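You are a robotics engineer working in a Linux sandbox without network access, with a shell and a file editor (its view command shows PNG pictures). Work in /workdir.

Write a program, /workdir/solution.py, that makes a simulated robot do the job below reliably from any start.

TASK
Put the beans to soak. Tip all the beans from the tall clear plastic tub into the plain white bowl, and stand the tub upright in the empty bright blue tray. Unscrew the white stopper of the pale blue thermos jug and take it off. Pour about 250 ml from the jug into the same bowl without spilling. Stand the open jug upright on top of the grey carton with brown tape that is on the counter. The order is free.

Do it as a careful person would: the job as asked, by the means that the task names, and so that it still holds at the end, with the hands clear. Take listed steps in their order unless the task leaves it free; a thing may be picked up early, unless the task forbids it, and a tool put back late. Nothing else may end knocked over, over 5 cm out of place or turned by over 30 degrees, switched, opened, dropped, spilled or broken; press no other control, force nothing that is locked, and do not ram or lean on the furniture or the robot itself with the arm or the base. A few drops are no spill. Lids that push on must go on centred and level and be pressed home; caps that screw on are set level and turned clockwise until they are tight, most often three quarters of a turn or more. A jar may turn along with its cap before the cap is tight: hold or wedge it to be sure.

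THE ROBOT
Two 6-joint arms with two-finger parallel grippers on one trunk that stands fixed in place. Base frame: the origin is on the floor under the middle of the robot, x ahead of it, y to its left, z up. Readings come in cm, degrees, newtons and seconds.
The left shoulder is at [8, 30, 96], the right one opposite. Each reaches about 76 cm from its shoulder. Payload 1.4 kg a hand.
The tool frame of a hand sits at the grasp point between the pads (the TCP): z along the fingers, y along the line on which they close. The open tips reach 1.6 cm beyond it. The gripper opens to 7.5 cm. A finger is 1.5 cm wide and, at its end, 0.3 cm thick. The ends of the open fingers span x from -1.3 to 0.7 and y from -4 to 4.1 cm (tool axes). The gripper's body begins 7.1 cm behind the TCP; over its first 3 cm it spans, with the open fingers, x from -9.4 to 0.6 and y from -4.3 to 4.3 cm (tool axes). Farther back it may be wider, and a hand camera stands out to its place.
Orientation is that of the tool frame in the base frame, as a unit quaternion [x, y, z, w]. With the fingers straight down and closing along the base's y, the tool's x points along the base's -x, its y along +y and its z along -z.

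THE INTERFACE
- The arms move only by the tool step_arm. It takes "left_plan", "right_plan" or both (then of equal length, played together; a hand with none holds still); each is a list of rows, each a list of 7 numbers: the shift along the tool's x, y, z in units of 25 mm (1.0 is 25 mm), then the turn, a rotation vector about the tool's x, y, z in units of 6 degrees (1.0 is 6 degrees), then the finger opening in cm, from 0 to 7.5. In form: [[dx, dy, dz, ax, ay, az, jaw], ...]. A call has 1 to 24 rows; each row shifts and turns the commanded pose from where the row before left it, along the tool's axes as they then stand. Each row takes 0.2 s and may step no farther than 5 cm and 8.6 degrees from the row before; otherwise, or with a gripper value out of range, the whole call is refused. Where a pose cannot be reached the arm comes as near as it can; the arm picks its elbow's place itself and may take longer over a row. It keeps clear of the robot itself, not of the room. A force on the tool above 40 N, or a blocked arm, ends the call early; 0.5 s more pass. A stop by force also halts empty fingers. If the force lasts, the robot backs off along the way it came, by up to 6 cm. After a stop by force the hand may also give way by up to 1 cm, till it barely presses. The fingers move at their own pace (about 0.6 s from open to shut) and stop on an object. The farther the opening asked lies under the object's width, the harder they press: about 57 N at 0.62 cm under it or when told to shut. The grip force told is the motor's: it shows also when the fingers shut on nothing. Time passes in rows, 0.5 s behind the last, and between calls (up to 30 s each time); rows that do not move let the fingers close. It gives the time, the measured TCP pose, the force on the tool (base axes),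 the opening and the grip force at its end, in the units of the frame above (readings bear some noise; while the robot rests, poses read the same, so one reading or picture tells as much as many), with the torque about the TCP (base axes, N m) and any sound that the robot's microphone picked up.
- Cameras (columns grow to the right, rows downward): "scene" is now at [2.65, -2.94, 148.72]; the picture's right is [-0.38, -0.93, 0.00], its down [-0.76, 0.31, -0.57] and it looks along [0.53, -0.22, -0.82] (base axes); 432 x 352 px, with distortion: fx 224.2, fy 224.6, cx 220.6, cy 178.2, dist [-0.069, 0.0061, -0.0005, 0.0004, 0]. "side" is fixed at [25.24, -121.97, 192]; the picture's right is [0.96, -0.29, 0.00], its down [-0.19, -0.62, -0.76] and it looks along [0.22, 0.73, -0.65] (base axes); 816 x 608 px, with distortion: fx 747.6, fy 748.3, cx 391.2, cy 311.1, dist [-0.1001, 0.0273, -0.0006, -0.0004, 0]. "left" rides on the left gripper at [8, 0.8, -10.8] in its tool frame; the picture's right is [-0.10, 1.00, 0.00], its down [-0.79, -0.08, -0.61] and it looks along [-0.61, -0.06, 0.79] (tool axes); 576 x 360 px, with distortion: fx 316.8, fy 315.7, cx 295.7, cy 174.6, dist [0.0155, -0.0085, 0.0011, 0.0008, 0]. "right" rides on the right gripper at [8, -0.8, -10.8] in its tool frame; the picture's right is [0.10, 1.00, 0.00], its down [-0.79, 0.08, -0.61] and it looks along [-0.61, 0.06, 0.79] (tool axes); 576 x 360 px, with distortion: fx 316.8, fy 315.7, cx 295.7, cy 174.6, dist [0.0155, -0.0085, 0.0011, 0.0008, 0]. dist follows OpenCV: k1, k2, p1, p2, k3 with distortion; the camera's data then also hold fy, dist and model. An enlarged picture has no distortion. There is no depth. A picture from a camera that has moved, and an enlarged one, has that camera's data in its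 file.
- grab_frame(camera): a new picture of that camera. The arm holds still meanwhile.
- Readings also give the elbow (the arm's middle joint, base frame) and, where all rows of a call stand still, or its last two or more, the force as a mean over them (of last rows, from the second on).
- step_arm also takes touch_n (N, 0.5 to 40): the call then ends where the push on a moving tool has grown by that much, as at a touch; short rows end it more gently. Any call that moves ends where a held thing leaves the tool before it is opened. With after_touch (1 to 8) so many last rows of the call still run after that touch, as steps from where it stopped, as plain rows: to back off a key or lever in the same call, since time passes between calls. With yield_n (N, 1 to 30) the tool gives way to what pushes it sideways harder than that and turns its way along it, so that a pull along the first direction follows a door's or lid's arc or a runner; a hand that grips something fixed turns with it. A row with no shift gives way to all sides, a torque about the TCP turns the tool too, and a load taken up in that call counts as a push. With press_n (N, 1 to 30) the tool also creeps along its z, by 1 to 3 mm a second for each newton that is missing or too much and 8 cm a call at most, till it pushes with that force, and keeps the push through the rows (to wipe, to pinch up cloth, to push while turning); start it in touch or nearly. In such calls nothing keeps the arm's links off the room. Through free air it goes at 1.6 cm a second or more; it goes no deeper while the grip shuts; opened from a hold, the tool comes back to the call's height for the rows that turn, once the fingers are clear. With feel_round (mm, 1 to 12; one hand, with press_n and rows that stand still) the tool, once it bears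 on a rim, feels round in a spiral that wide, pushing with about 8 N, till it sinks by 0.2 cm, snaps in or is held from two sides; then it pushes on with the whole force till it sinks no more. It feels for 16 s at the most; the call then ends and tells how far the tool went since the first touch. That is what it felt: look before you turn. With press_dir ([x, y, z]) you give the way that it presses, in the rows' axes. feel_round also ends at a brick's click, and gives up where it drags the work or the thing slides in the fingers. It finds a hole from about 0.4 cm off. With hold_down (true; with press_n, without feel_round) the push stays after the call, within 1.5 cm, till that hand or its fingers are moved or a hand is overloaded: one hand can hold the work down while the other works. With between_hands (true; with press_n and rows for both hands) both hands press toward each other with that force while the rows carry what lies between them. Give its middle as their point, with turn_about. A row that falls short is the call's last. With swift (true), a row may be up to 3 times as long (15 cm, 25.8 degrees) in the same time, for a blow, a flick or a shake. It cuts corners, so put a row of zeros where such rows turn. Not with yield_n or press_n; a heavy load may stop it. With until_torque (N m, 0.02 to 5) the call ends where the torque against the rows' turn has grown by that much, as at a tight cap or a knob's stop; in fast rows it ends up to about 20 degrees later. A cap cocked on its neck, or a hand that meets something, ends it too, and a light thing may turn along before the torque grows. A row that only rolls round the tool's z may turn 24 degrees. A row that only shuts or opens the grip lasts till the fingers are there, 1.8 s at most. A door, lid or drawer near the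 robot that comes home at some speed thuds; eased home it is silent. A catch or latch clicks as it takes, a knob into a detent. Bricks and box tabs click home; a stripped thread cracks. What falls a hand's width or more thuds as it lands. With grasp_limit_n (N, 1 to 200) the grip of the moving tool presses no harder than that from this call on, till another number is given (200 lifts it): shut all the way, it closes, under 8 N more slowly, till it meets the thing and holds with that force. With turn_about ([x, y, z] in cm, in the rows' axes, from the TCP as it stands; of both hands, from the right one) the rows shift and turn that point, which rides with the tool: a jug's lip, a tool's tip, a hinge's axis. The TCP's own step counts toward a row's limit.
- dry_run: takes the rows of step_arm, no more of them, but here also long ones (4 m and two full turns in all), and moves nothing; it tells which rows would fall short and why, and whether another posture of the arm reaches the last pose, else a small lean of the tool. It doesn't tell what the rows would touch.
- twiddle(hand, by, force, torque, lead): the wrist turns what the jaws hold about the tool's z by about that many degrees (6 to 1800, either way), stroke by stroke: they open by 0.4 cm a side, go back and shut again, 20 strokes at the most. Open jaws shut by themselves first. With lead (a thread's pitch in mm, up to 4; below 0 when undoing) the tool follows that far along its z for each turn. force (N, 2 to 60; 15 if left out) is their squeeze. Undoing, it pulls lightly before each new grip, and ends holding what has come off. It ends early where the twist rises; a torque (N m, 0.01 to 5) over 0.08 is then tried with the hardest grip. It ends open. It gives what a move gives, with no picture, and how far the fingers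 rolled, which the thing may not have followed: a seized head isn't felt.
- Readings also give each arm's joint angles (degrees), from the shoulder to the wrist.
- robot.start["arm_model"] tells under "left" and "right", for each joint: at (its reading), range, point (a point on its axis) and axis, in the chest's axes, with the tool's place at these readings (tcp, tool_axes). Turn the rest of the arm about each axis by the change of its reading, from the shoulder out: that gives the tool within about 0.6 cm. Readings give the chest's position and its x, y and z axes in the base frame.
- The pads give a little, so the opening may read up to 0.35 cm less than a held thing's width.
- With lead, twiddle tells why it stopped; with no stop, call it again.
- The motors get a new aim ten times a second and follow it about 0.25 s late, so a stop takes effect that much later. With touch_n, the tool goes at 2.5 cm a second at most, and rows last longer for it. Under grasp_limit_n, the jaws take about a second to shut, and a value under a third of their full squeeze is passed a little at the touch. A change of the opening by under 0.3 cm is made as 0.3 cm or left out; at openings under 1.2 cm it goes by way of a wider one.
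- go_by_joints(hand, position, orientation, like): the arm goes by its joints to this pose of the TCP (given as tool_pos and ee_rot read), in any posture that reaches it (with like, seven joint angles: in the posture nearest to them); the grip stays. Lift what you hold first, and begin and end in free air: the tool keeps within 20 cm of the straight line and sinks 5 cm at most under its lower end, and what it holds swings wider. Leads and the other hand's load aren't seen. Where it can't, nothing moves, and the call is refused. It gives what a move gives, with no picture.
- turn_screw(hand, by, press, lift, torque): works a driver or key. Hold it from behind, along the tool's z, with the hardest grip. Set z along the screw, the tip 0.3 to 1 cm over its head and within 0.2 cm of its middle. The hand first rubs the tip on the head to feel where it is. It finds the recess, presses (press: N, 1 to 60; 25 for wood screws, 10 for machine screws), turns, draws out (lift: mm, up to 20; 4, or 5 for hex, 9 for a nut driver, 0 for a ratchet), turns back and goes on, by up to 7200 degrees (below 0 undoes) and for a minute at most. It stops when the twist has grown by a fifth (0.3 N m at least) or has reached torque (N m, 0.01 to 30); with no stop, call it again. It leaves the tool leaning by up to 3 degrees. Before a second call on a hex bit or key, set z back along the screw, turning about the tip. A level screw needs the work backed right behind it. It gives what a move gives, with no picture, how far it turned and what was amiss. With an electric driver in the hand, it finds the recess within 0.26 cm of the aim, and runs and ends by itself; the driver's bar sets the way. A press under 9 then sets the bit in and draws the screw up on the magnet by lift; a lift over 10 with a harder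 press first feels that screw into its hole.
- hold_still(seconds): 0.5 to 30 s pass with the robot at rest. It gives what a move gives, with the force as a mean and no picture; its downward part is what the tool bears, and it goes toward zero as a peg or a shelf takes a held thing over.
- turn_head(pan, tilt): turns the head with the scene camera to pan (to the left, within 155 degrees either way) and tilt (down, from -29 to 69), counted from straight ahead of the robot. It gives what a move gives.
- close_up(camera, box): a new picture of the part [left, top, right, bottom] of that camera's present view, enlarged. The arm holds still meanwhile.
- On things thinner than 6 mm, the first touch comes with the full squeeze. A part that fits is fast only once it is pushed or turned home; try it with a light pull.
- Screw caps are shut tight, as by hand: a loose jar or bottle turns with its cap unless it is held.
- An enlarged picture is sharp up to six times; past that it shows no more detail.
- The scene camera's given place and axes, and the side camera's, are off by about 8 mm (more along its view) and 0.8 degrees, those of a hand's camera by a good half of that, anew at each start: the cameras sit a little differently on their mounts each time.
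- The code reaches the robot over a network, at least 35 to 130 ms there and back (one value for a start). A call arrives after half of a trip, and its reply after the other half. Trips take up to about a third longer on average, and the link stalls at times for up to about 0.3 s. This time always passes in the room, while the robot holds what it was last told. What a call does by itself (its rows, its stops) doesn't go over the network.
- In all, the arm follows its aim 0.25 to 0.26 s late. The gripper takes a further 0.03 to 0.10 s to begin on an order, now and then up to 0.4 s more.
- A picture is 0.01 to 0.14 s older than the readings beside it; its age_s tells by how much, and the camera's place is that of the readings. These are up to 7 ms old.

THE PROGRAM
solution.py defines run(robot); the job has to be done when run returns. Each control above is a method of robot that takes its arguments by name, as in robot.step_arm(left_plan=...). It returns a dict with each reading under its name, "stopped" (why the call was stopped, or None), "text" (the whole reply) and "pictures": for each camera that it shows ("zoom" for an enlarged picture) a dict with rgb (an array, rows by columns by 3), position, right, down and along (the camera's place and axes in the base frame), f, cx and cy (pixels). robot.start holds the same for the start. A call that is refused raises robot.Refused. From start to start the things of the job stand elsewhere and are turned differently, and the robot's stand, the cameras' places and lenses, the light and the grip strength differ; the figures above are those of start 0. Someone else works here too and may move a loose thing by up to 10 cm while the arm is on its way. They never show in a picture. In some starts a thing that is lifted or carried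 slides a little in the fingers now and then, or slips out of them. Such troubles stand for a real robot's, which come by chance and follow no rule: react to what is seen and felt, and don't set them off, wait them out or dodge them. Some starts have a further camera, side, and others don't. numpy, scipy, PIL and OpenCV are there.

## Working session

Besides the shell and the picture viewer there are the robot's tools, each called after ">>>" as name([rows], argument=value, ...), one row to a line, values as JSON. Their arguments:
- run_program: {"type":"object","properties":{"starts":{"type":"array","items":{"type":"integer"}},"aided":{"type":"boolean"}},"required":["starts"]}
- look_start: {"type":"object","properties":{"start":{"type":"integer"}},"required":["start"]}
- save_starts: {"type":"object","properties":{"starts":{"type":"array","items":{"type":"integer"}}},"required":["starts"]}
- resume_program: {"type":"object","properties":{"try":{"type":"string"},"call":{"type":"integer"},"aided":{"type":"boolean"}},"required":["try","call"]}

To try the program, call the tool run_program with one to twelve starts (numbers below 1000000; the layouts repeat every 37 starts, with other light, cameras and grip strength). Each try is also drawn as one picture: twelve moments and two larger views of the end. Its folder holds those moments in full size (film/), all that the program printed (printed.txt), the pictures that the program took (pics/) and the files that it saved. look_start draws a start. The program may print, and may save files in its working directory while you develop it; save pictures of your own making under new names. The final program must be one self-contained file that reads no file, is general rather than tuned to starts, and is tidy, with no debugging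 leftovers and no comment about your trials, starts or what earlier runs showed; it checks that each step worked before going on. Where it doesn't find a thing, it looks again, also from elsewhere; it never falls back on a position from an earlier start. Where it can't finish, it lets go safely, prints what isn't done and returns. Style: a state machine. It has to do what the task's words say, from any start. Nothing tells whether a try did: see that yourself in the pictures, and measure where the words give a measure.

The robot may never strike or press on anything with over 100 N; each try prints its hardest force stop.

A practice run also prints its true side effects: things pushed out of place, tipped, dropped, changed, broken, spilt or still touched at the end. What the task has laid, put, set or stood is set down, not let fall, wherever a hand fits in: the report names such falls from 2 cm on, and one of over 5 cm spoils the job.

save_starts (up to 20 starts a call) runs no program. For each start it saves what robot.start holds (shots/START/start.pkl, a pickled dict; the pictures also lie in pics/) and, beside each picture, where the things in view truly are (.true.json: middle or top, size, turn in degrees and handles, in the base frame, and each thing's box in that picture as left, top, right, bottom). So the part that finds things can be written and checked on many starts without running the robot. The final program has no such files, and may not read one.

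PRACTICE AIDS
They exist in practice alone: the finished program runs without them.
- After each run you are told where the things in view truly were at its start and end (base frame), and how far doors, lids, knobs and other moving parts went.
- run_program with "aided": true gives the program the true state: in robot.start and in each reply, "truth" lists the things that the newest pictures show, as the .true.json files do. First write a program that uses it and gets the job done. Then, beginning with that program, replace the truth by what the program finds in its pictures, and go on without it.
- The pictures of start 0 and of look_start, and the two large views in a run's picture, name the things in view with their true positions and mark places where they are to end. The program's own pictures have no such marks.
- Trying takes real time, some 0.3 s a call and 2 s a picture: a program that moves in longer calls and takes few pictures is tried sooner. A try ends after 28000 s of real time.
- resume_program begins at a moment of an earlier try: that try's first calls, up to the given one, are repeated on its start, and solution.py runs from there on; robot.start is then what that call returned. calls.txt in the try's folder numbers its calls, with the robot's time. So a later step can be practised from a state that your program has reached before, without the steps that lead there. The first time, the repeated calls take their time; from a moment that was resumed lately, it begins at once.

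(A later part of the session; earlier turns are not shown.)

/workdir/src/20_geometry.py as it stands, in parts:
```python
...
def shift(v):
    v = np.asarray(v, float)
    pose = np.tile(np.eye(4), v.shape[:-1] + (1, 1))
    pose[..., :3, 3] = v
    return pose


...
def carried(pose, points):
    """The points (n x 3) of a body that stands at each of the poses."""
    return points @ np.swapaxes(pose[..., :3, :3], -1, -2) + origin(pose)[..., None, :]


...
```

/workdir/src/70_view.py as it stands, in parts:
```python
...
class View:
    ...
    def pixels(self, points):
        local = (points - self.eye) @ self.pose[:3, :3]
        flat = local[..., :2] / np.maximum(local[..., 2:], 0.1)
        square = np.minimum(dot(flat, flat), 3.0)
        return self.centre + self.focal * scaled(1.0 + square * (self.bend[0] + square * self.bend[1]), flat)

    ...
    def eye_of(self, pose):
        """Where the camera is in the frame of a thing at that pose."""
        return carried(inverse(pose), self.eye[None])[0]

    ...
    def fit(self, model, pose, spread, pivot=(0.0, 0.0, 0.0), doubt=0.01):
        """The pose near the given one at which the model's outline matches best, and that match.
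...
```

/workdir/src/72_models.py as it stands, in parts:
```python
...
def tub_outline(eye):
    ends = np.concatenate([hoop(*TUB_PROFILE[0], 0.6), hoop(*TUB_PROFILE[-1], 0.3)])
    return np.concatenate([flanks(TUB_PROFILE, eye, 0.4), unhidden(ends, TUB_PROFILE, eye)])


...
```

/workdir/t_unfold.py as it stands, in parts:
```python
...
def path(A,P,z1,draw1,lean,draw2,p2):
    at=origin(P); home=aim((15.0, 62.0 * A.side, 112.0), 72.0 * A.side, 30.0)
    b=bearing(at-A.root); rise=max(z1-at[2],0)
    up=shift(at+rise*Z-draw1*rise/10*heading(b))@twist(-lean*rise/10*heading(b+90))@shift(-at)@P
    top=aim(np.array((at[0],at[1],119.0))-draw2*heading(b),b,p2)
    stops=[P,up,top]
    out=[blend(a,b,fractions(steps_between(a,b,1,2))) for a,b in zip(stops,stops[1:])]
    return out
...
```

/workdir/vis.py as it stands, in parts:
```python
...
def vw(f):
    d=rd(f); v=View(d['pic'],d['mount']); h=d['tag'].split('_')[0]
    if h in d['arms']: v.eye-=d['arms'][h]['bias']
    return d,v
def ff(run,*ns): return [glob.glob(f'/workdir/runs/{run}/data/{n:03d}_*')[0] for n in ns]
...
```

View /tmp/m.png

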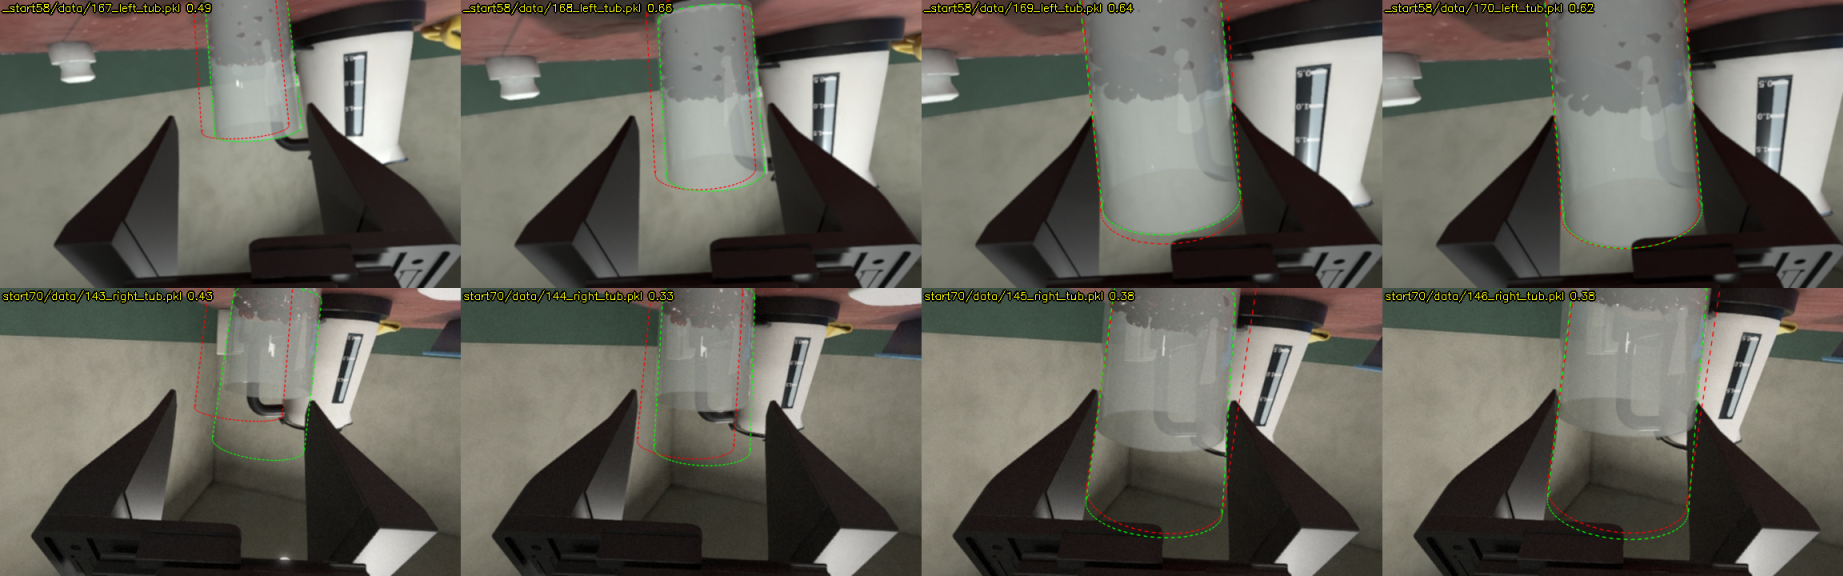

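```bash
cd /workdir && sed -n '1,63p' src/70_view.py; cat > /tmp/v2.py <<'E'
import sys; sys.path.insert(0,'/workdir')
from vis import *
for run,ns in (('035_start70',(143,144,145,146,147,148,150,153)),):
    for f in ff(run,*ns):
        d,v=vw(f); o=''
        for s in np.arange(-1,6.1,1.):
            p,m=v.fit(tub_outline,d['seen']@shift(-s*Z),(2.,1.2,.5,4.,6.,0.),5.5*Z,0.02)
            ol=tub_outline(v.eye_of(p)); px=v.pixels(carried(p,ol.mean(1))); vis=((px>0)&(px<v.size)).all(-1).mean()
            o+=' %.2f(%.2f)'%(m,vis)
        print(f[-17:-4],o)
E
python /tmp/v2.py
```

```text
# ---------------------------------------------------------------- pictures, and fitting outlines to them

class View:
    """A picture with its camera."""

    def __init__(self, picture, mount=np.eye(4)):
        self.rgb = np.asarray(picture["rgb"], np.float32)
        self.pose = shift(picture["position"])
        self.pose[:3, :3] = np.transpose([picture[name] for name in ("right", "down", "along")])
        self.pose = self.pose @ mount
        self.eye = origin(self.pose)
        self.focal = np.array([picture["f"], picture.get("fy", picture["f"])])
        self.centre = np.array([picture["cx"], picture["cy"]])
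        self.bend = picture.get("dist", (0.0, 0.0))[:2]
        self.size = np.array(self.rgb.shape[1::-1])
        self.fields = {}

    def pixels(self, points):
        local = (points - self.eye) @ self.pose[:3, :3]
        flat = local[..., :2] / np.maximum(local[..., 2:], 0.1)
        square = np.minimum(dot(flat, flat), 3.0)
        return self.centre + self.focal * scaled(1.0 + square * (self.bend[0] + square * self.bend[1]), flat)

    def shows(self, points, margin=0.0):
        pixels = self.pixels(points)
        return ((pixels >= margin) & (pixels <= self.size - 1 - margin)).all(-1)

    def read(self, image, pixels):
        """The image's values at the pixels; zero outside it."""
        rows = pixels.reshape(-1, pixels.shape[-2], 2).astype(np.float32)
        values = [cv2.remap(image, rows[k:k + 30000], None, cv2.INTER_LINEAR) for k in range(0, len(rows), 30000)]
        return np.concatenate(values).reshape(pixels.shape[:-1] + image.shape[2:])

    def brightness(self, points):
        return self.read(self.rgb, self.pixels(points)).mean((-2, -1))

    def edges(self, blur):
        """Thin edges as vectors at twice the angle of their normals, blurred; about 1 long on a clear edge."""
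        if not self.fields:
            tone = cv2.GaussianBlur(np.log(self.rgb + 25.0), (0, 0), 1.0)
            down, right = np.gradient(tone, axis=(0, 1))
            field = ((right + 1j * down) ** 2).sum(-1)
            power, normal = abs(field).astype(np.float32), np.exp(0.5j * np.angle(field))
            here = np.dstack(np.meshgrid(*map(np.arange, self.size)))
            step = np.dstack([normal.real, normal.imag])
            crest = power >= np.maximum(self.read(power, here + step), self.read(power, here - step))
            field *= crest / (power + 0.02 ** 2)
            self.fields[0.0] = np.dstack([field.real, field.imag]).astype(np.float32)
        if blur not in self.fields:
            self.fields[blur] = cv2.GaussianBlur(self.fields[0.0], (0, 0), blur) * 2.5 * blur
        return self.fields[blur]

    def eye_of(self, pose):
        """Where the camera is in the frame of a thing at that pose."""
        return carried(inverse(pose), self.eye[None])[0]

    def match(self, poses, outline, blur):
        """For each pose, the share of the outline that lies on edges of the picture."""
        starts, ends = (self.pixels(carried(poses, outline[:, k])) for k in (0, 1))
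        right, down = np.moveaxis(ends - starts, -1, 0)
        field = self.read(self.edges(blur), (starts + ends) / 2)
        agreement = (field[..., 0] * (down ** 2 - right ** 2) - 2.0 * field[..., 1] * right * down)
        return np.clip(agreement / (right ** 2 + down ** 2 + 1e-9), -0.2, 1.0).mean(-1)
143_right_tub  0.44(1.00) 0.44(1.00) 0.38(0.86) 0.33(0.79) 0.31(0.76) 0.41(0.70) 0.37(0.70) 0.23(0.65)
144_right_tub  0.32(1.00) 0.33(0.92) 0.31(0.86) 0.27(0.78) 0.44(0.73) 0.45(0.72) 0.26(0.67) 0.18(0.63)
145_right_tub  0.44(1.00) 0.43(0.92) 0.35(0.85) 0.35(0.79) 0.38(0.73) 0.42(0.71) 0.27(0.70) 0.22(0.65)
146_right_tub  0.37(0.95) 0.38(0.85) 0.33(0.79) 0.34(0.77) 0.29(0.71) 0.35(0.67) 0.39(0.65) 0.18(0.60)
147_right_tub  0.36(0.93) 0.39(0.87) 0.33(0.80) 0.33(0.77) 0.30(0.75) 0.38(0.65) 0.39(0.65) 0.23(0.61)
148_right_tub  0.41(1.00) 0.44(0.91) 0.39(0.85) 0.38(0.79) 0.31(0.75) 0.33(0.73) 0.39(0.66) 0.38(0.65)
150_right_tub  0.30(1.00) 0.33(0.90) 0.33(0.86) 0.31(0.81) 0.27(0.77) 0.25(0.73) 0.39(0.63) 0.39(0.63)
153_right_tub  0.40(1.00) 0.40(0.90) 0.33(0.86) 0.27(0.80) 0.24(0.79) 0.33(0.72) 0.37(0.73) 0.26(0.76)
```

```bash
cd /workdir && wc -l src/* && cat build.sh && ls old | tail -5 && ls runs | tail -15
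```

```text
    39 src/10_head.py
   138 src/20_geometry.py
    94 src/30_room.py
   141 src/40_linkage.py
   259 src/50_plans.py
   181 src/60_arm.py
   130 src/70_view.py
   176 src/72_models.py
   239 src/74_eyes.py
   493 src/80_job.py
     9 src/95_truth.py
   113 src/96_aided.py
     6 src/97_exp.py
    94 src/kin.py
  2112 total
#!/bin/bash
cd /workdir; cat $(for n in "$@"; do ls src/${n}_*.py; done) > solution.py; python -m py_compile solution.py && wc -l solution.py
t3.py
v19
v20
v30
v31
034_start68
034_start71
034_start72
035_start103
035_start42
035_start44
035_start47
035_start51
035_start58
035_start59
035_start63
035_start70
035_start74
035_start75
035_start97
```

```bash
cd /workdir && cat src/10_head.py src/20_geometry.py
```

```text
"""Put the beans to soak.

One hand turns the thermos jug by its stopper, if need be, and then holds it by its handle while the
other unscrews the stopper and sets it down. The jug is tilted until the head camera sees 250 ml in
the bowl, and is stood on the carton. Then the beans are tipped in and the tub is stood in the tray.

Lengths are in cm, angles in degrees, forces in newtons. Poses are 4 x 4 matrices in the base frame;
most functions take stacks of them, so that many ways to move are weighed at once.
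"""
import math
from collections import Counter
from dataclasses import dataclass, replace

import cv2
import numpy as np
from scipy.spatial.transform import Rotation

COUNTER = 85.0
COUNTER_EDGE = 28.0

# Round things as (radius, height) profiles over their foot.
JUG_PROFILE = [(6.5, 0.0), (6.5, 17.0), (3.2, 21.7), (3.2, 24.2)]
JUG_LIP = (4.0, 0.0, 24.2)
HANDLE_REACH, HANDLE_RADIUS, HANDLE_LOW, HANDLE_HIGH = 11.65, 0.85, 6.5, 16.2
KNOB_RADIUS, KNOB_TOP = 1.8, 26.6
STOPPER_RADIUS, STOPPER_HEIGHT = 2.45, 4.6
TUB_PROFILE = [(3.1, 0.0), (3.8, 11.0)]
BOWL_RADIUS, BOWL_HEIGHT = 9.5, 8.5
BOWL_INSIDE = [(3.1, 1.0), (4.3, 2.25), (6.25, 4.6), (7.6, 6.35), (9.15, 8.5)]
CARTON_SIZE, TAPE_WIDTH = (26.0, 16.0, 9.0), 4.8
TRAY_SIZE, TRAY_FLOOR = (24.3, 31.4, 7.5), (17.9, 25.0, 0.3)

WANTED_ML = 250.0


class Setback(Exception):
    """A step did not work out; the state machine decides what to try next."""


# ---------------------------------------------------------------- geometry

X, Y, Z = np.eye(3)


def vector(x, y, z):
    return np.stack(np.broadcast_arrays(x, y, z), -1).astype(float)


def heading(deg):
    return vector(np.cos(np.radians(deg)), np.sin(np.radians(deg)), 0.0)


def bearing(v):
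    return np.degrees(np.arctan2(v[..., 1], v[..., 0]))


def wrap(deg):
    return (deg + 180.0) % 360.0 - 180.0


def length(v):
    return np.linalg.norm(v, axis=-1)


def dot(a, b):
    return np.sum(a * b, axis=-1)


def scaled(factor, v):
    return np.asarray(factor, float)[..., None] * v


def grid(*axes):
    """Every combination of the values, as one flat array for each axis."""
    return [a.ravel() for a in np.meshgrid(*axes, indexing="ij")]


def shift(v):
    v = np.asarray(v, float)
    pose = np.tile(np.eye(4), v.shape[:-1] + (1, 1))
    pose[..., :3, 3] = v
    return pose


def twist(v):
    v = np.asarray(v, float)
    pose = np.tile(np.eye(4), v.shape[:-1] + (1, 1))
    turns = Rotation.from_rotvec(v.reshape(-1, 3), degrees=True).as_matrix()
    pose[..., :3, :3] = turns.reshape(v.shape[:-1] + (3, 3))
    return pose


def spin(axis, deg):
    return twist(scaled(deg, axis))


def about(point, turn):
    """The turn made about the point."""
    return shift(point) @ turn @ shift(np.negative(point))


def aim(point, yaw, pitch):
    """A tool pose with the fingers along yaw, pitch degrees downward, and the camera underneath."""
    return shift(point) @ spin(Z, yaw) @ spin(Y, 90.0 + np.asarray(pitch))


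def origin(pose):
    return pose[..., :3, 3]


def rotvec(pose):
    turns = Rotation.from_matrix(pose[..., :3, :3].reshape(-1, 3, 3))
    return turns.as_rotvec(degrees=True).reshape(pose.shape[:-2] + (3,))


def inverse(pose):
    return np.linalg.inv(pose)


def carried(pose, points):
    """The points (n x 3) of a body that stands at each of the poses."""
    return points @ np.swapaxes(pose[..., :3, :3], -1, -2) + origin(pose)[..., None, :]


def placed(pose, point):
    return pose[..., :3, :3] @ point + origin(pose)


def yaw_of(tool):
    return bearing(tool[..., :3, 1]) - 90.0


def tilt_of(pose):
    return np.degrees(np.arccos(np.clip(pose[..., 2, 2], -1.0, 1.0)))


def backed(tool, back, up=0.0):
    """The tool pose drawn back level, and raised."""
    return shift(scaled(up, Z) - scaled(back, heading(yaw_of(tool)))) @ tool


def blend(a, b, t):
    """Poses on the straight way from a to b, at the fractions t."""
    a, b = a[..., None, :, :], b[..., None, :, :]
    poses = a @ twist(scaled(t, rotvec(inverse(a) @ b)))
    poses[..., :3, 3] = origin(a) + scaled(t, origin(b) - origin(a))
    return poses


def fractions(n):
    return np.arange(1, n + 1) / n


def steps_between(a, b, cm, deg):
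    return max(1, math.ceil(max(length(origin(b) - origin(a)) / cm, length(rotvec(inverse(a) @ b)) / deg)))


def ring(radius, height, n=12):
    return radius * heading(np.arange(n) * 360.0 / n) + height * Z


def disc(radius, height):
    return np.vstack([ring(r, height, round(40 * r)) for r in np.arange(0.2, radius, 0.15)])


def radius_at(profile, height):
    radii, heights = np.transpose(profile)
    return np.interp(height, heights, radii)


def skin(profile, spacing=3.0):
    """Points all over a round thing."""
    top = profile[-1][1]
    heights = np.linspace(0.0, top, math.ceil(top / spacing) + 1)
    return np.vstack([ring(radius_at(profile, h), h, 8) for h in heights])
```

```bash
cd /workdir && cat src/50_plans.py
```

```text
# ---------------------------------------------------------------- plans for the single steps

KNOB_GRIP = KNOB_TOP - 0.8
BAR, HANDLE_PITCH = (-HANDLE_REACH, 0.0, 9.6), 12.0     # where and how the fingers take the jug's handle
HANDLE_JAW, WIDE_JAW = 4.0, 7.5
STAND_OFF = (9.0, 2.5)                                  # back and up from a grasp
FULL_SQUEEZE, HEAVY = 200.0, 4.0
JUG_WEIGHT, JUG_CENTRE = 13.0, (0.0, 0.0, 8.0)
TUB_WEIGHT, TUB_LIP = 1.5, (TUB_PROFILE[-1][0], 0.0, TUB_PROFILE[-1][1])
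JUG_TILTS = np.arange(60.0, 111.0, 5.0)
TUB_TILTS = np.arange(35.0, 136.0, 10.0)
TUB_RETURN = shift(3.0 * Z)                             # the tub turns back higher up, as it may have slid


def stations(grasp, *steps):
    """The grasp and the poses that are drawn back and up from it by each of the steps."""
    return backed(grasp[..., None, :, :], *np.transpose([(0.0, 0.0), *steps]))


def reaching(grasp):
    return stations(grasp, (4.5, 0.0), STAND_OFF)


def knob_grasp(foot, yaw, pitch):
    return aim(foot + KNOB_GRIP * Z, yaw, pitch) @ shift(0.3 * Z)


def handle_grasp(holder, jug):
    """The fingers take the upright bar of the handle from the side, with the jug towards the other arm."""
    return jug @ aim(BAR, 90.0 * holder.side, HANDLE_PITCH) @ shift(1.3 * Z)


def jug_load(jug, tool, weight=JUG_WEIGHT):
    return Load("jug", inverse(tool) @ jug, JUG_POINTS, weight, JUG_CENTRE)


def longest_run(fit):
    """Length and end of the longest run of True along the last axis."""
    runs = np.zeros(fit.shape, int)
    for k in range(fit.shape[-1]):
        runs[..., k] = (runs[..., k - 1] + 1) * fit[..., k]
    return runs.max(-1), runs.argmax(-1)


def hold_cost(holder, turner, at, yaw, solids):
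    """How ill the jug stands there for one hand to hold and lift it, and for the other to unscrew it."""
    jug = shift(at) @ spin(Z, yaw)
    grasp = handle_grasp(holder, jug)
    cost = holder.cost(reaching(grasp), solids, HANDLE_JAW, margin=3.0, least=1.0)
    lifted = shift(scaled([1.0, 12.0], Z)) @ grasp[:, None]
    cost += holder.strain(lifted, jug_load(jug[0], grasp[0])).max(-1)
    turns = bearing(at - turner.root)[:, None] + np.arange(-60.0, 61.0, 5.0)
    fit = turner.strain(knob_grasp(at[:, None], turns, 10.0)) < 0.5
    fit &= wrap(holder.side * (turns - yaw[:, None]) - 120.0) > 0
    stroke = 5.0 * (longest_run(fit)[0] - 1)
    return cost + np.where(stroke >= 50.0, 6.0 * shortfall(stroke, 90.0), np.inf)


def plan_jug_move(holder, turner, jug, solids, bare):
    """A way to carry the jug by its knob towards a good stand: the grasp and the jug's poses."""
    x, y, swing = grid(np.arange(COUNTER_EDGE + 10.0, 60.0, 2.0), jug.at[1] + np.arange(-36.0, 37.0, 2.0),
                       np.arange(-110.0, -59.0, 12.5))
    at = vector(x, y, COUNTER)
    yaw = bearing(at - holder.root) + holder.side * swing
    room = gap(carried(shift(at) @ spin(Z, yaw), JUG_POINTS), solids).min(-1)
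    keep = (room > 2.5) & bare(at, 5.5)
    at, yaw = at[keep], yaw[keep]
    cost = hold_cost(holder, turner, at, yaw, solids) + shortfall(room[keep], 6.0) + length(at - jug.at) / 60.0
    turn = wrap(yaw - jug.yaw)
    at, turn, cost = np.vstack([at, at]), np.append(turn, turn - 360.0 * np.sign(turn)), np.tile(cost, 2)
    moves = np.maximum(np.ceil(abs(turn) / 110.0), 1.0)
    cost += 0.6 * moves + abs(turn) / 400.0
    t = np.linspace(0.0, 1.0, 11)
    hung = replace(NO_LOAD, weight=JUG_WEIGHT)
    yaws, pitches = grid(bearing(jug.at - holder.root) + np.arange(-90.0, 91.0, 7.5), [20.0, 30.0])
    grasps = knob_grasp(jug.at, yaws, pitches)
    taking = holder.cost(reaching(grasps), solids + solids_of("jug", jug)[3:], WIDE_JAW)
    ways, totals = [], []
    for k in np.argsort(cost)[:min(500, np.isfinite(cost).sum())]:
        for lead in (1.0, 2.0):
            feet = jug.at + scaled(np.minimum(lead * t, 1.0), at[k] - jug.at)
            path = shift(feet) @ spin(Z, jug.yaw + turn[k] / moves[k] * t ** lead)
            rest = shift(feet[-1]) @ spin(Z, jug.yaw + turn[k] * np.linspace(1.0 / moves[k], 1.0, 11))
            room = gap(carried(np.concatenate([path, rest]), JUG_POINTS), solids).min(-1)
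            if room.min() < min(2.5, room[0] - 0.3):
                continue
            tools = shift(2.0 * Z) @ path @ (inverse(jug.pose) @ grasps)[:, None]
            costs = taking + holder.cost(tools, solids, WIDE_JAW, hung) + holder.strain(backed(tools[:, -1], 5.0, 2.0))
            ways.append((grasps[np.argmin(costs)], path))
            totals.append(cost[k] + costs.min())
            if costs.min() < 1.5:
                return ways[-1]
    return ways[cheapest(totals, "found no way to turn the jug's handle towards a hand")]


def plan_strokes(turner, foot, solids):
    """The pitch and the first and last yaw of the strokes on the knob."""
    pitches = np.array([20.0, 15.0, 10.0])
    yaws = bearing(foot - turner.root) + np.arange(-70.0, 71.0, 4.0)
    tools = knob_grasp(foot, yaws, pitches[:, None])
    paths = stations(tools, (3.0, 1.5), (0.0, 3.0))
    count, end = longest_run(turner.cost(paths, solids, WIDE_JAW, margin=4.0) < 0.5)
    best = int(np.argmax(np.minimum(count, 21)))
    if count[best] < 9:
        raise Setback("there is no room to turn the stopper")
    spare = max(count[best] - 23, 0) // 2
    return pitches[best], yaws[end[best] - count[best] + 1 + spare], yaws[end[best] - spare]


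def plan_stopper_place(turner, load, solids, bare):
    """The tool pose that stands the stopper on a bare part of the counter, away from the work."""
    x, y, swing = grid(np.arange(COUNTER_EDGE + 7.0, 48.0, 4.0), turner.root[1] + np.arange(-40.0, 41.0, 4.0),
                       [-30.0, 0.0, 30.0])
    at = vector(x, y, COUNTER)
    room = gap(at + Z, solids)
    keep = (room > 6.0) & bare(at, 5.0)
    at, room = at[keep], room[keep]
    tools = aim(at, bearing(at - turner.root) + swing[keep], 33.0)
    lowest = carried(tools @ load.pose, load.points)[..., 2].min(-1)
    tools = shift(scaled(COUNTER - lowest, Z)) @ tools
    paths = stations(tools, (0.0, 8.0), (4.0, 4.0))
    costs = turner.cost(paths, solids, WIDE_JAW, load, margin=5.0) + 2.0 * shortfall(room, 22.0)
    return tools[cheapest(costs + abs(at[:, 1] - turner.root[1]) / 200.0, "found no place for the stopper")]


def pouring(arm, load, lip, spot, yaw, roll, tilts, solids, jaw, margin):
    """Paths that tilt the held vessel towards each yaw with its lip over the spot, as low as is safe."""
    vessel = (shift(spot[:, None]) @ spin(Z, yaw[:, None]) @ spin(Y, tilts) @ shift(np.negative(lip))
              @ spin(Z, roll[:, None]))
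    tools = load.tool_at(vessel)
    hopeful = np.isfinite(arm.strain(tools[:, len(tilts) // 2]))
    for _ in range(5):
        tools[hopeful, :, 2, 3] += np.maximum(margin - arm.clearance(tools[hopeful], solids, jaw, load), 0.0)
    return tools


def pour_options(holder, load, bowl, solids, eye):
    """Tool poses for the jug at each of JUG_TILTS, with costs; the head camera has to see into the bowl."""
    yaws = holder.side * np.arange(-180.0, -19.0, 5.0)
    spots = bowl.at + (BOWL_HEIGHT + 4.0) * Z - 2.5 * heading(yaws)
    tools = pouring(holder, load, JUG_LIP, spots, yaws, 0.0 * yaws, JUG_TILTS, solids + FURNITURE, 2.0, 3.0)
    hidden = shortfall(abs(wrap(yaws + 180.0 - bearing(eye - bowl.at))), 100.0)
    fall = carried(tools @ load.pose, np.array([JUG_LIP]))[:, JUG_TILTS >= 70.0, 0, 2].mean(-1) - spots[:, 2]
    short = np.isinf(holder.strain(tools, load)).sum(-1)
    return tools, holder.cost(tools[:, JUG_TILTS <= 95.0], solids, 2.0, load) + 6.0 * hidden + fall / 5.0 + short


def carton_options(holder, load, carton, solids):
    """Tool poses that stand the jug on the carton, with costs that favour its middle."""
    u, v, swing = grid(np.arange(-6.0, 6.1, 1.5), [-1.0, 0.0, 1.0], np.arange(-130.0, -29.0, 10.0))
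    at = carried(carton.pose, vector(u, v, CARTON_SIZE[2]))
    tools = load.tool_at(shift(at) @ spin(Z, bearing(at - holder.root) + holder.side * swing))
    return tools, (holder.strain(stations(tools, (0.0, 4.0)), load).max(-1)
                   + holder.cost(stations(tools, *BY_HANDLE.way_out), solids + FURNITURE, HANDLE_JAW, margin=2.5)
                   + (u / 7.0) ** 2 + (v / 1.5) ** 2)


def swinging_up(tool, jug):
    """Poses of a hand that does not turn, and of the jug in it, that swing the jug upright on its lowest edge."""
    edge = placed(jug, JUG_PROFILE[0][0] * heading(bearing(-jug[2, :3])))
    swings = about(edge, spin(heading(bearing(jug[:3, 2]) + 90.0), -tilt_of(jug) * np.linspace(0.0, 1.0, 7)))
    return shift(placed(swings, origin(tool)) - origin(tool)) @ tool, swings @ jug


def plan_righting(holder, load, near, solids, bare):
    """The pose of a level hand that sets the jug's lowest edge on the counter, with room to swing it upright."""
    hand = aim(np.zeros(3), 0.0, HANDLE_PITCH + 3.0)
    tools, jugs = swinging_up(hand, hand @ load.pose)
    x, y, swing = grid(np.arange(COUNTER_EDGE + 12.0, 68.0, 3.0), near[1] + np.arange(-36.0, 37.0, 3.0),
                       np.arange(-90.0, 91.0, 15.0))
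    at = vector(x, y, COUNTER)
    keep = (gap(at + Z, solids) > 9.0) & bare(at, 5.5)
    at, yaw = at[keep], bearing(at[keep] - holder.root) + swing[keep]
    stands = (shift(at) @ spin(Z, yaw) @ shift(-origin(jugs[-1])))[:, None]
    tools, jugs = stands @ tools, stands @ jugs
    paths = np.concatenate([tools, stations(tools[:, -1], *BY_HANDLE.way_out)], 1)
    costs = holder.strain(stations(tools[:, 0], (0.0, 5.0)), load).max(-1) + length(at - near) / 40.0
    costs += holder.cost(paths, solids, HANDLE_JAW, margin=4.0) + 3.0 * shortfall(at[:, 0] - COUNTER_EDGE, 22.0)
    costs += np.minimum(holder.cost(reaching(handle_grasp(holder, jugs[:, -1])), solids, HANDLE_JAW), 20.0)
    room = gap(carried(jugs[:, ::3], JUG_POINTS), solids).min((-2, -1))
    costs += np.where(room > 1.0, 6.0 * shortfall(room, 6.0), np.inf)
    return tools[cheapest(costs, "found no place for the jug"), 0]


def tub_grasp(foot, yaw, pitch):
    """The fingers take the tub from the side, as low as the camera under them allows."""
    camera = -carried(aim(np.zeros(3), 0.0, pitch), hand_points(WIDE_JAW))[..., 2].min(-1)
    return aim(foot + scaled(np.maximum(camera + 1.2, 4.5), Z), yaw, pitch)


def tub_load(tub, tool, weight=TUB_WEIGHT):
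    return Load("tub", inverse(tool) @ tub, TUB_POINTS, weight, (0.0, 0.0, 3.0))


def down_the_tub(tool):
    """The hand moved down a standing tub to where it is narrower than the open fingers."""
    spare = np.maximum(carried(tool, hand_points(WIDE_JAW))[..., 2].min(-1) - COUNTER - 0.8, 0.0)
    return shift(scaled(-np.clip(origin(tool)[..., 2] - COUNTER - 7.0, 0.0, spare), Z)) @ tool


def tipping_options(arm, load, bowl, solids):
    """Paths that tip the tub over the bowl, with their costs. The tub's yaw is that of the fingers."""
    swing, roll = grid(np.arange(-130.0, 131.0, 10.0), np.arange(-105.0, 106.0, 15.0))
    yaws = bearing(bowl.at - arm.root) + swing - roll
    spots = bowl.at + (BOWL_HEIGHT + 1.5) * Z - 1.5 * heading(yaws)
    margins = np.interp(TUB_TILTS, (55.0, 95.0), (5.0, 2.7))
    tools = pouring(arm, load, TUB_LIP, spots, yaws, roll, TUB_TILTS, solids + FURNITURE, WIDE_JAW, margins)
    fall = carried(tools @ load.pose, load.points)[..., 2].min(-1)[:, TUB_TILTS >= 90.0].mean(-1) - spots[:, 2]
    costs = arm.cost(np.concatenate([tools, TUB_RETURN @ tools], 1), solids + FURNITURE, WIDE_JAW, load, margin=1.5)
    return tools, costs + fall / 4.0 + abs(roll) / 200.0


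def showing_options(arm, load, eye, solids):
    """Tool poses at which the head camera looks straight into the tub, with their costs."""
    x, y, z, yaw = grid([32.0, 40.0, 48.0], arm.side * np.array([0.0, 10.0, 20.0]), COUNTER + np.array([18.0, 26.0]),
                        arm.side * np.arange(-90.0, 1.0, 10.0))
    at = vector(x, y, z)
    way = scaled(1.0 / length(eye - at), eye - at)
    tools = load.tool_at(shift(at) @ spin(Z, bearing(way)) @ spin(Y, np.degrees(np.arccos(way[:, 2])))
                         @ spin(Z, yaw - bearing(way)))
    aside = length(np.cross(arm.links(arm.solve(tools)) - at[:, None], way[:, None])).min(-1)
    return tools, arm.cost(tools[:, None], solids + FURNITURE, WIDE_JAW, load, 6.0) + 6.0 * shortfall(aside, 14.0)


def tray_options(arm, load, tray, solids):
    """Paths from over the rim down to the tray's floor, with costs that count the way out. Leaning back adds reach."""
    u, v, swing, lean = grid(np.linspace(-1.0, 1.0, 11), np.linspace(-1.0, 1.0, 15), [-15.0, 0.0, 15.0],
                             [0.0, 4.0, 8.0, 12.0])
    half = np.divide(TRAY_FLOOR[:2], 2) - TUB_PROFILE[0][0]
    at = carried(tray.pose, vector(u * half[0], v * half[1], TRAY_FLOOR[2]))
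    wall = np.minimum((1 - abs(u)) * half[0], (1 - abs(v)) * half[1])
    leans = lean[:, None] + np.array([16.0, 6.0, 0.0])
    feet = at[:, None] + scaled(np.array([9.5, 4.0, 0.0]) + leans / 18.0, Z)
    paths = load.tool_at(shift(feet) @ spin(Z, (bearing(at - arm.root) + swing)[:, None]) @ spin(Y, -leans))
    paths[..., 2, 3] += np.maximum(COUNTER + 0.6 - carried(paths, hand_points(WIDE_JAW))[..., 2].min(-1), 0.0)
    whole = np.concatenate([paths, stations(down_the_tub(paths[:, -1]), *BY_SIDES.way_out)], 1)
    costs = arm.cost(whole, solids_of("tray", tray), WIDE_JAW, margin=2.0, least=0.2)
    fit = np.isfinite(costs)
    costs[fit] += 8.0 * shortfall(arm.clearance(whole[fit], solids, WIDE_JAW).min(-1), 5.5)
    return paths, costs + 2.0 * shortfall(wall, 3.5) + (lean / 8.0) ** 2


def plan_tub_grasp(arms, tub, uses, solids):
    """The arm and the grasp that are best for taking the tub and for all its uses (option functions)."""
    options, totals = [], []
    for arm in arms:
        for pitch in (23.0, 27.0, 32.0):
            grasps = tub_grasp(tub.at, bearing(tub.at - arm.root) + np.arange(-90.0, 91.0, 7.5), pitch)
            paths = stations(grasps, (4.5, 0.0), STAND_OFF, (0.0, 6.0))
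            costs = arm.cost(paths, solids, WIDE_JAW, margin=4.0, least=1.0)
            load = tub_load(shift(tub.at), tub_grasp(tub.at, 0.0, pitch))
            total = costs.min() + (32.0 - pitch) / 15.0
            for use in uses:
                total += use(arm, load)[1].min() if np.isfinite(total) else 0.0
            options.append((arm, grasps[np.argmin(costs)]))
            totals.append(total)
    return options[cheapest(totals, "found no grasp on the tub")]
```

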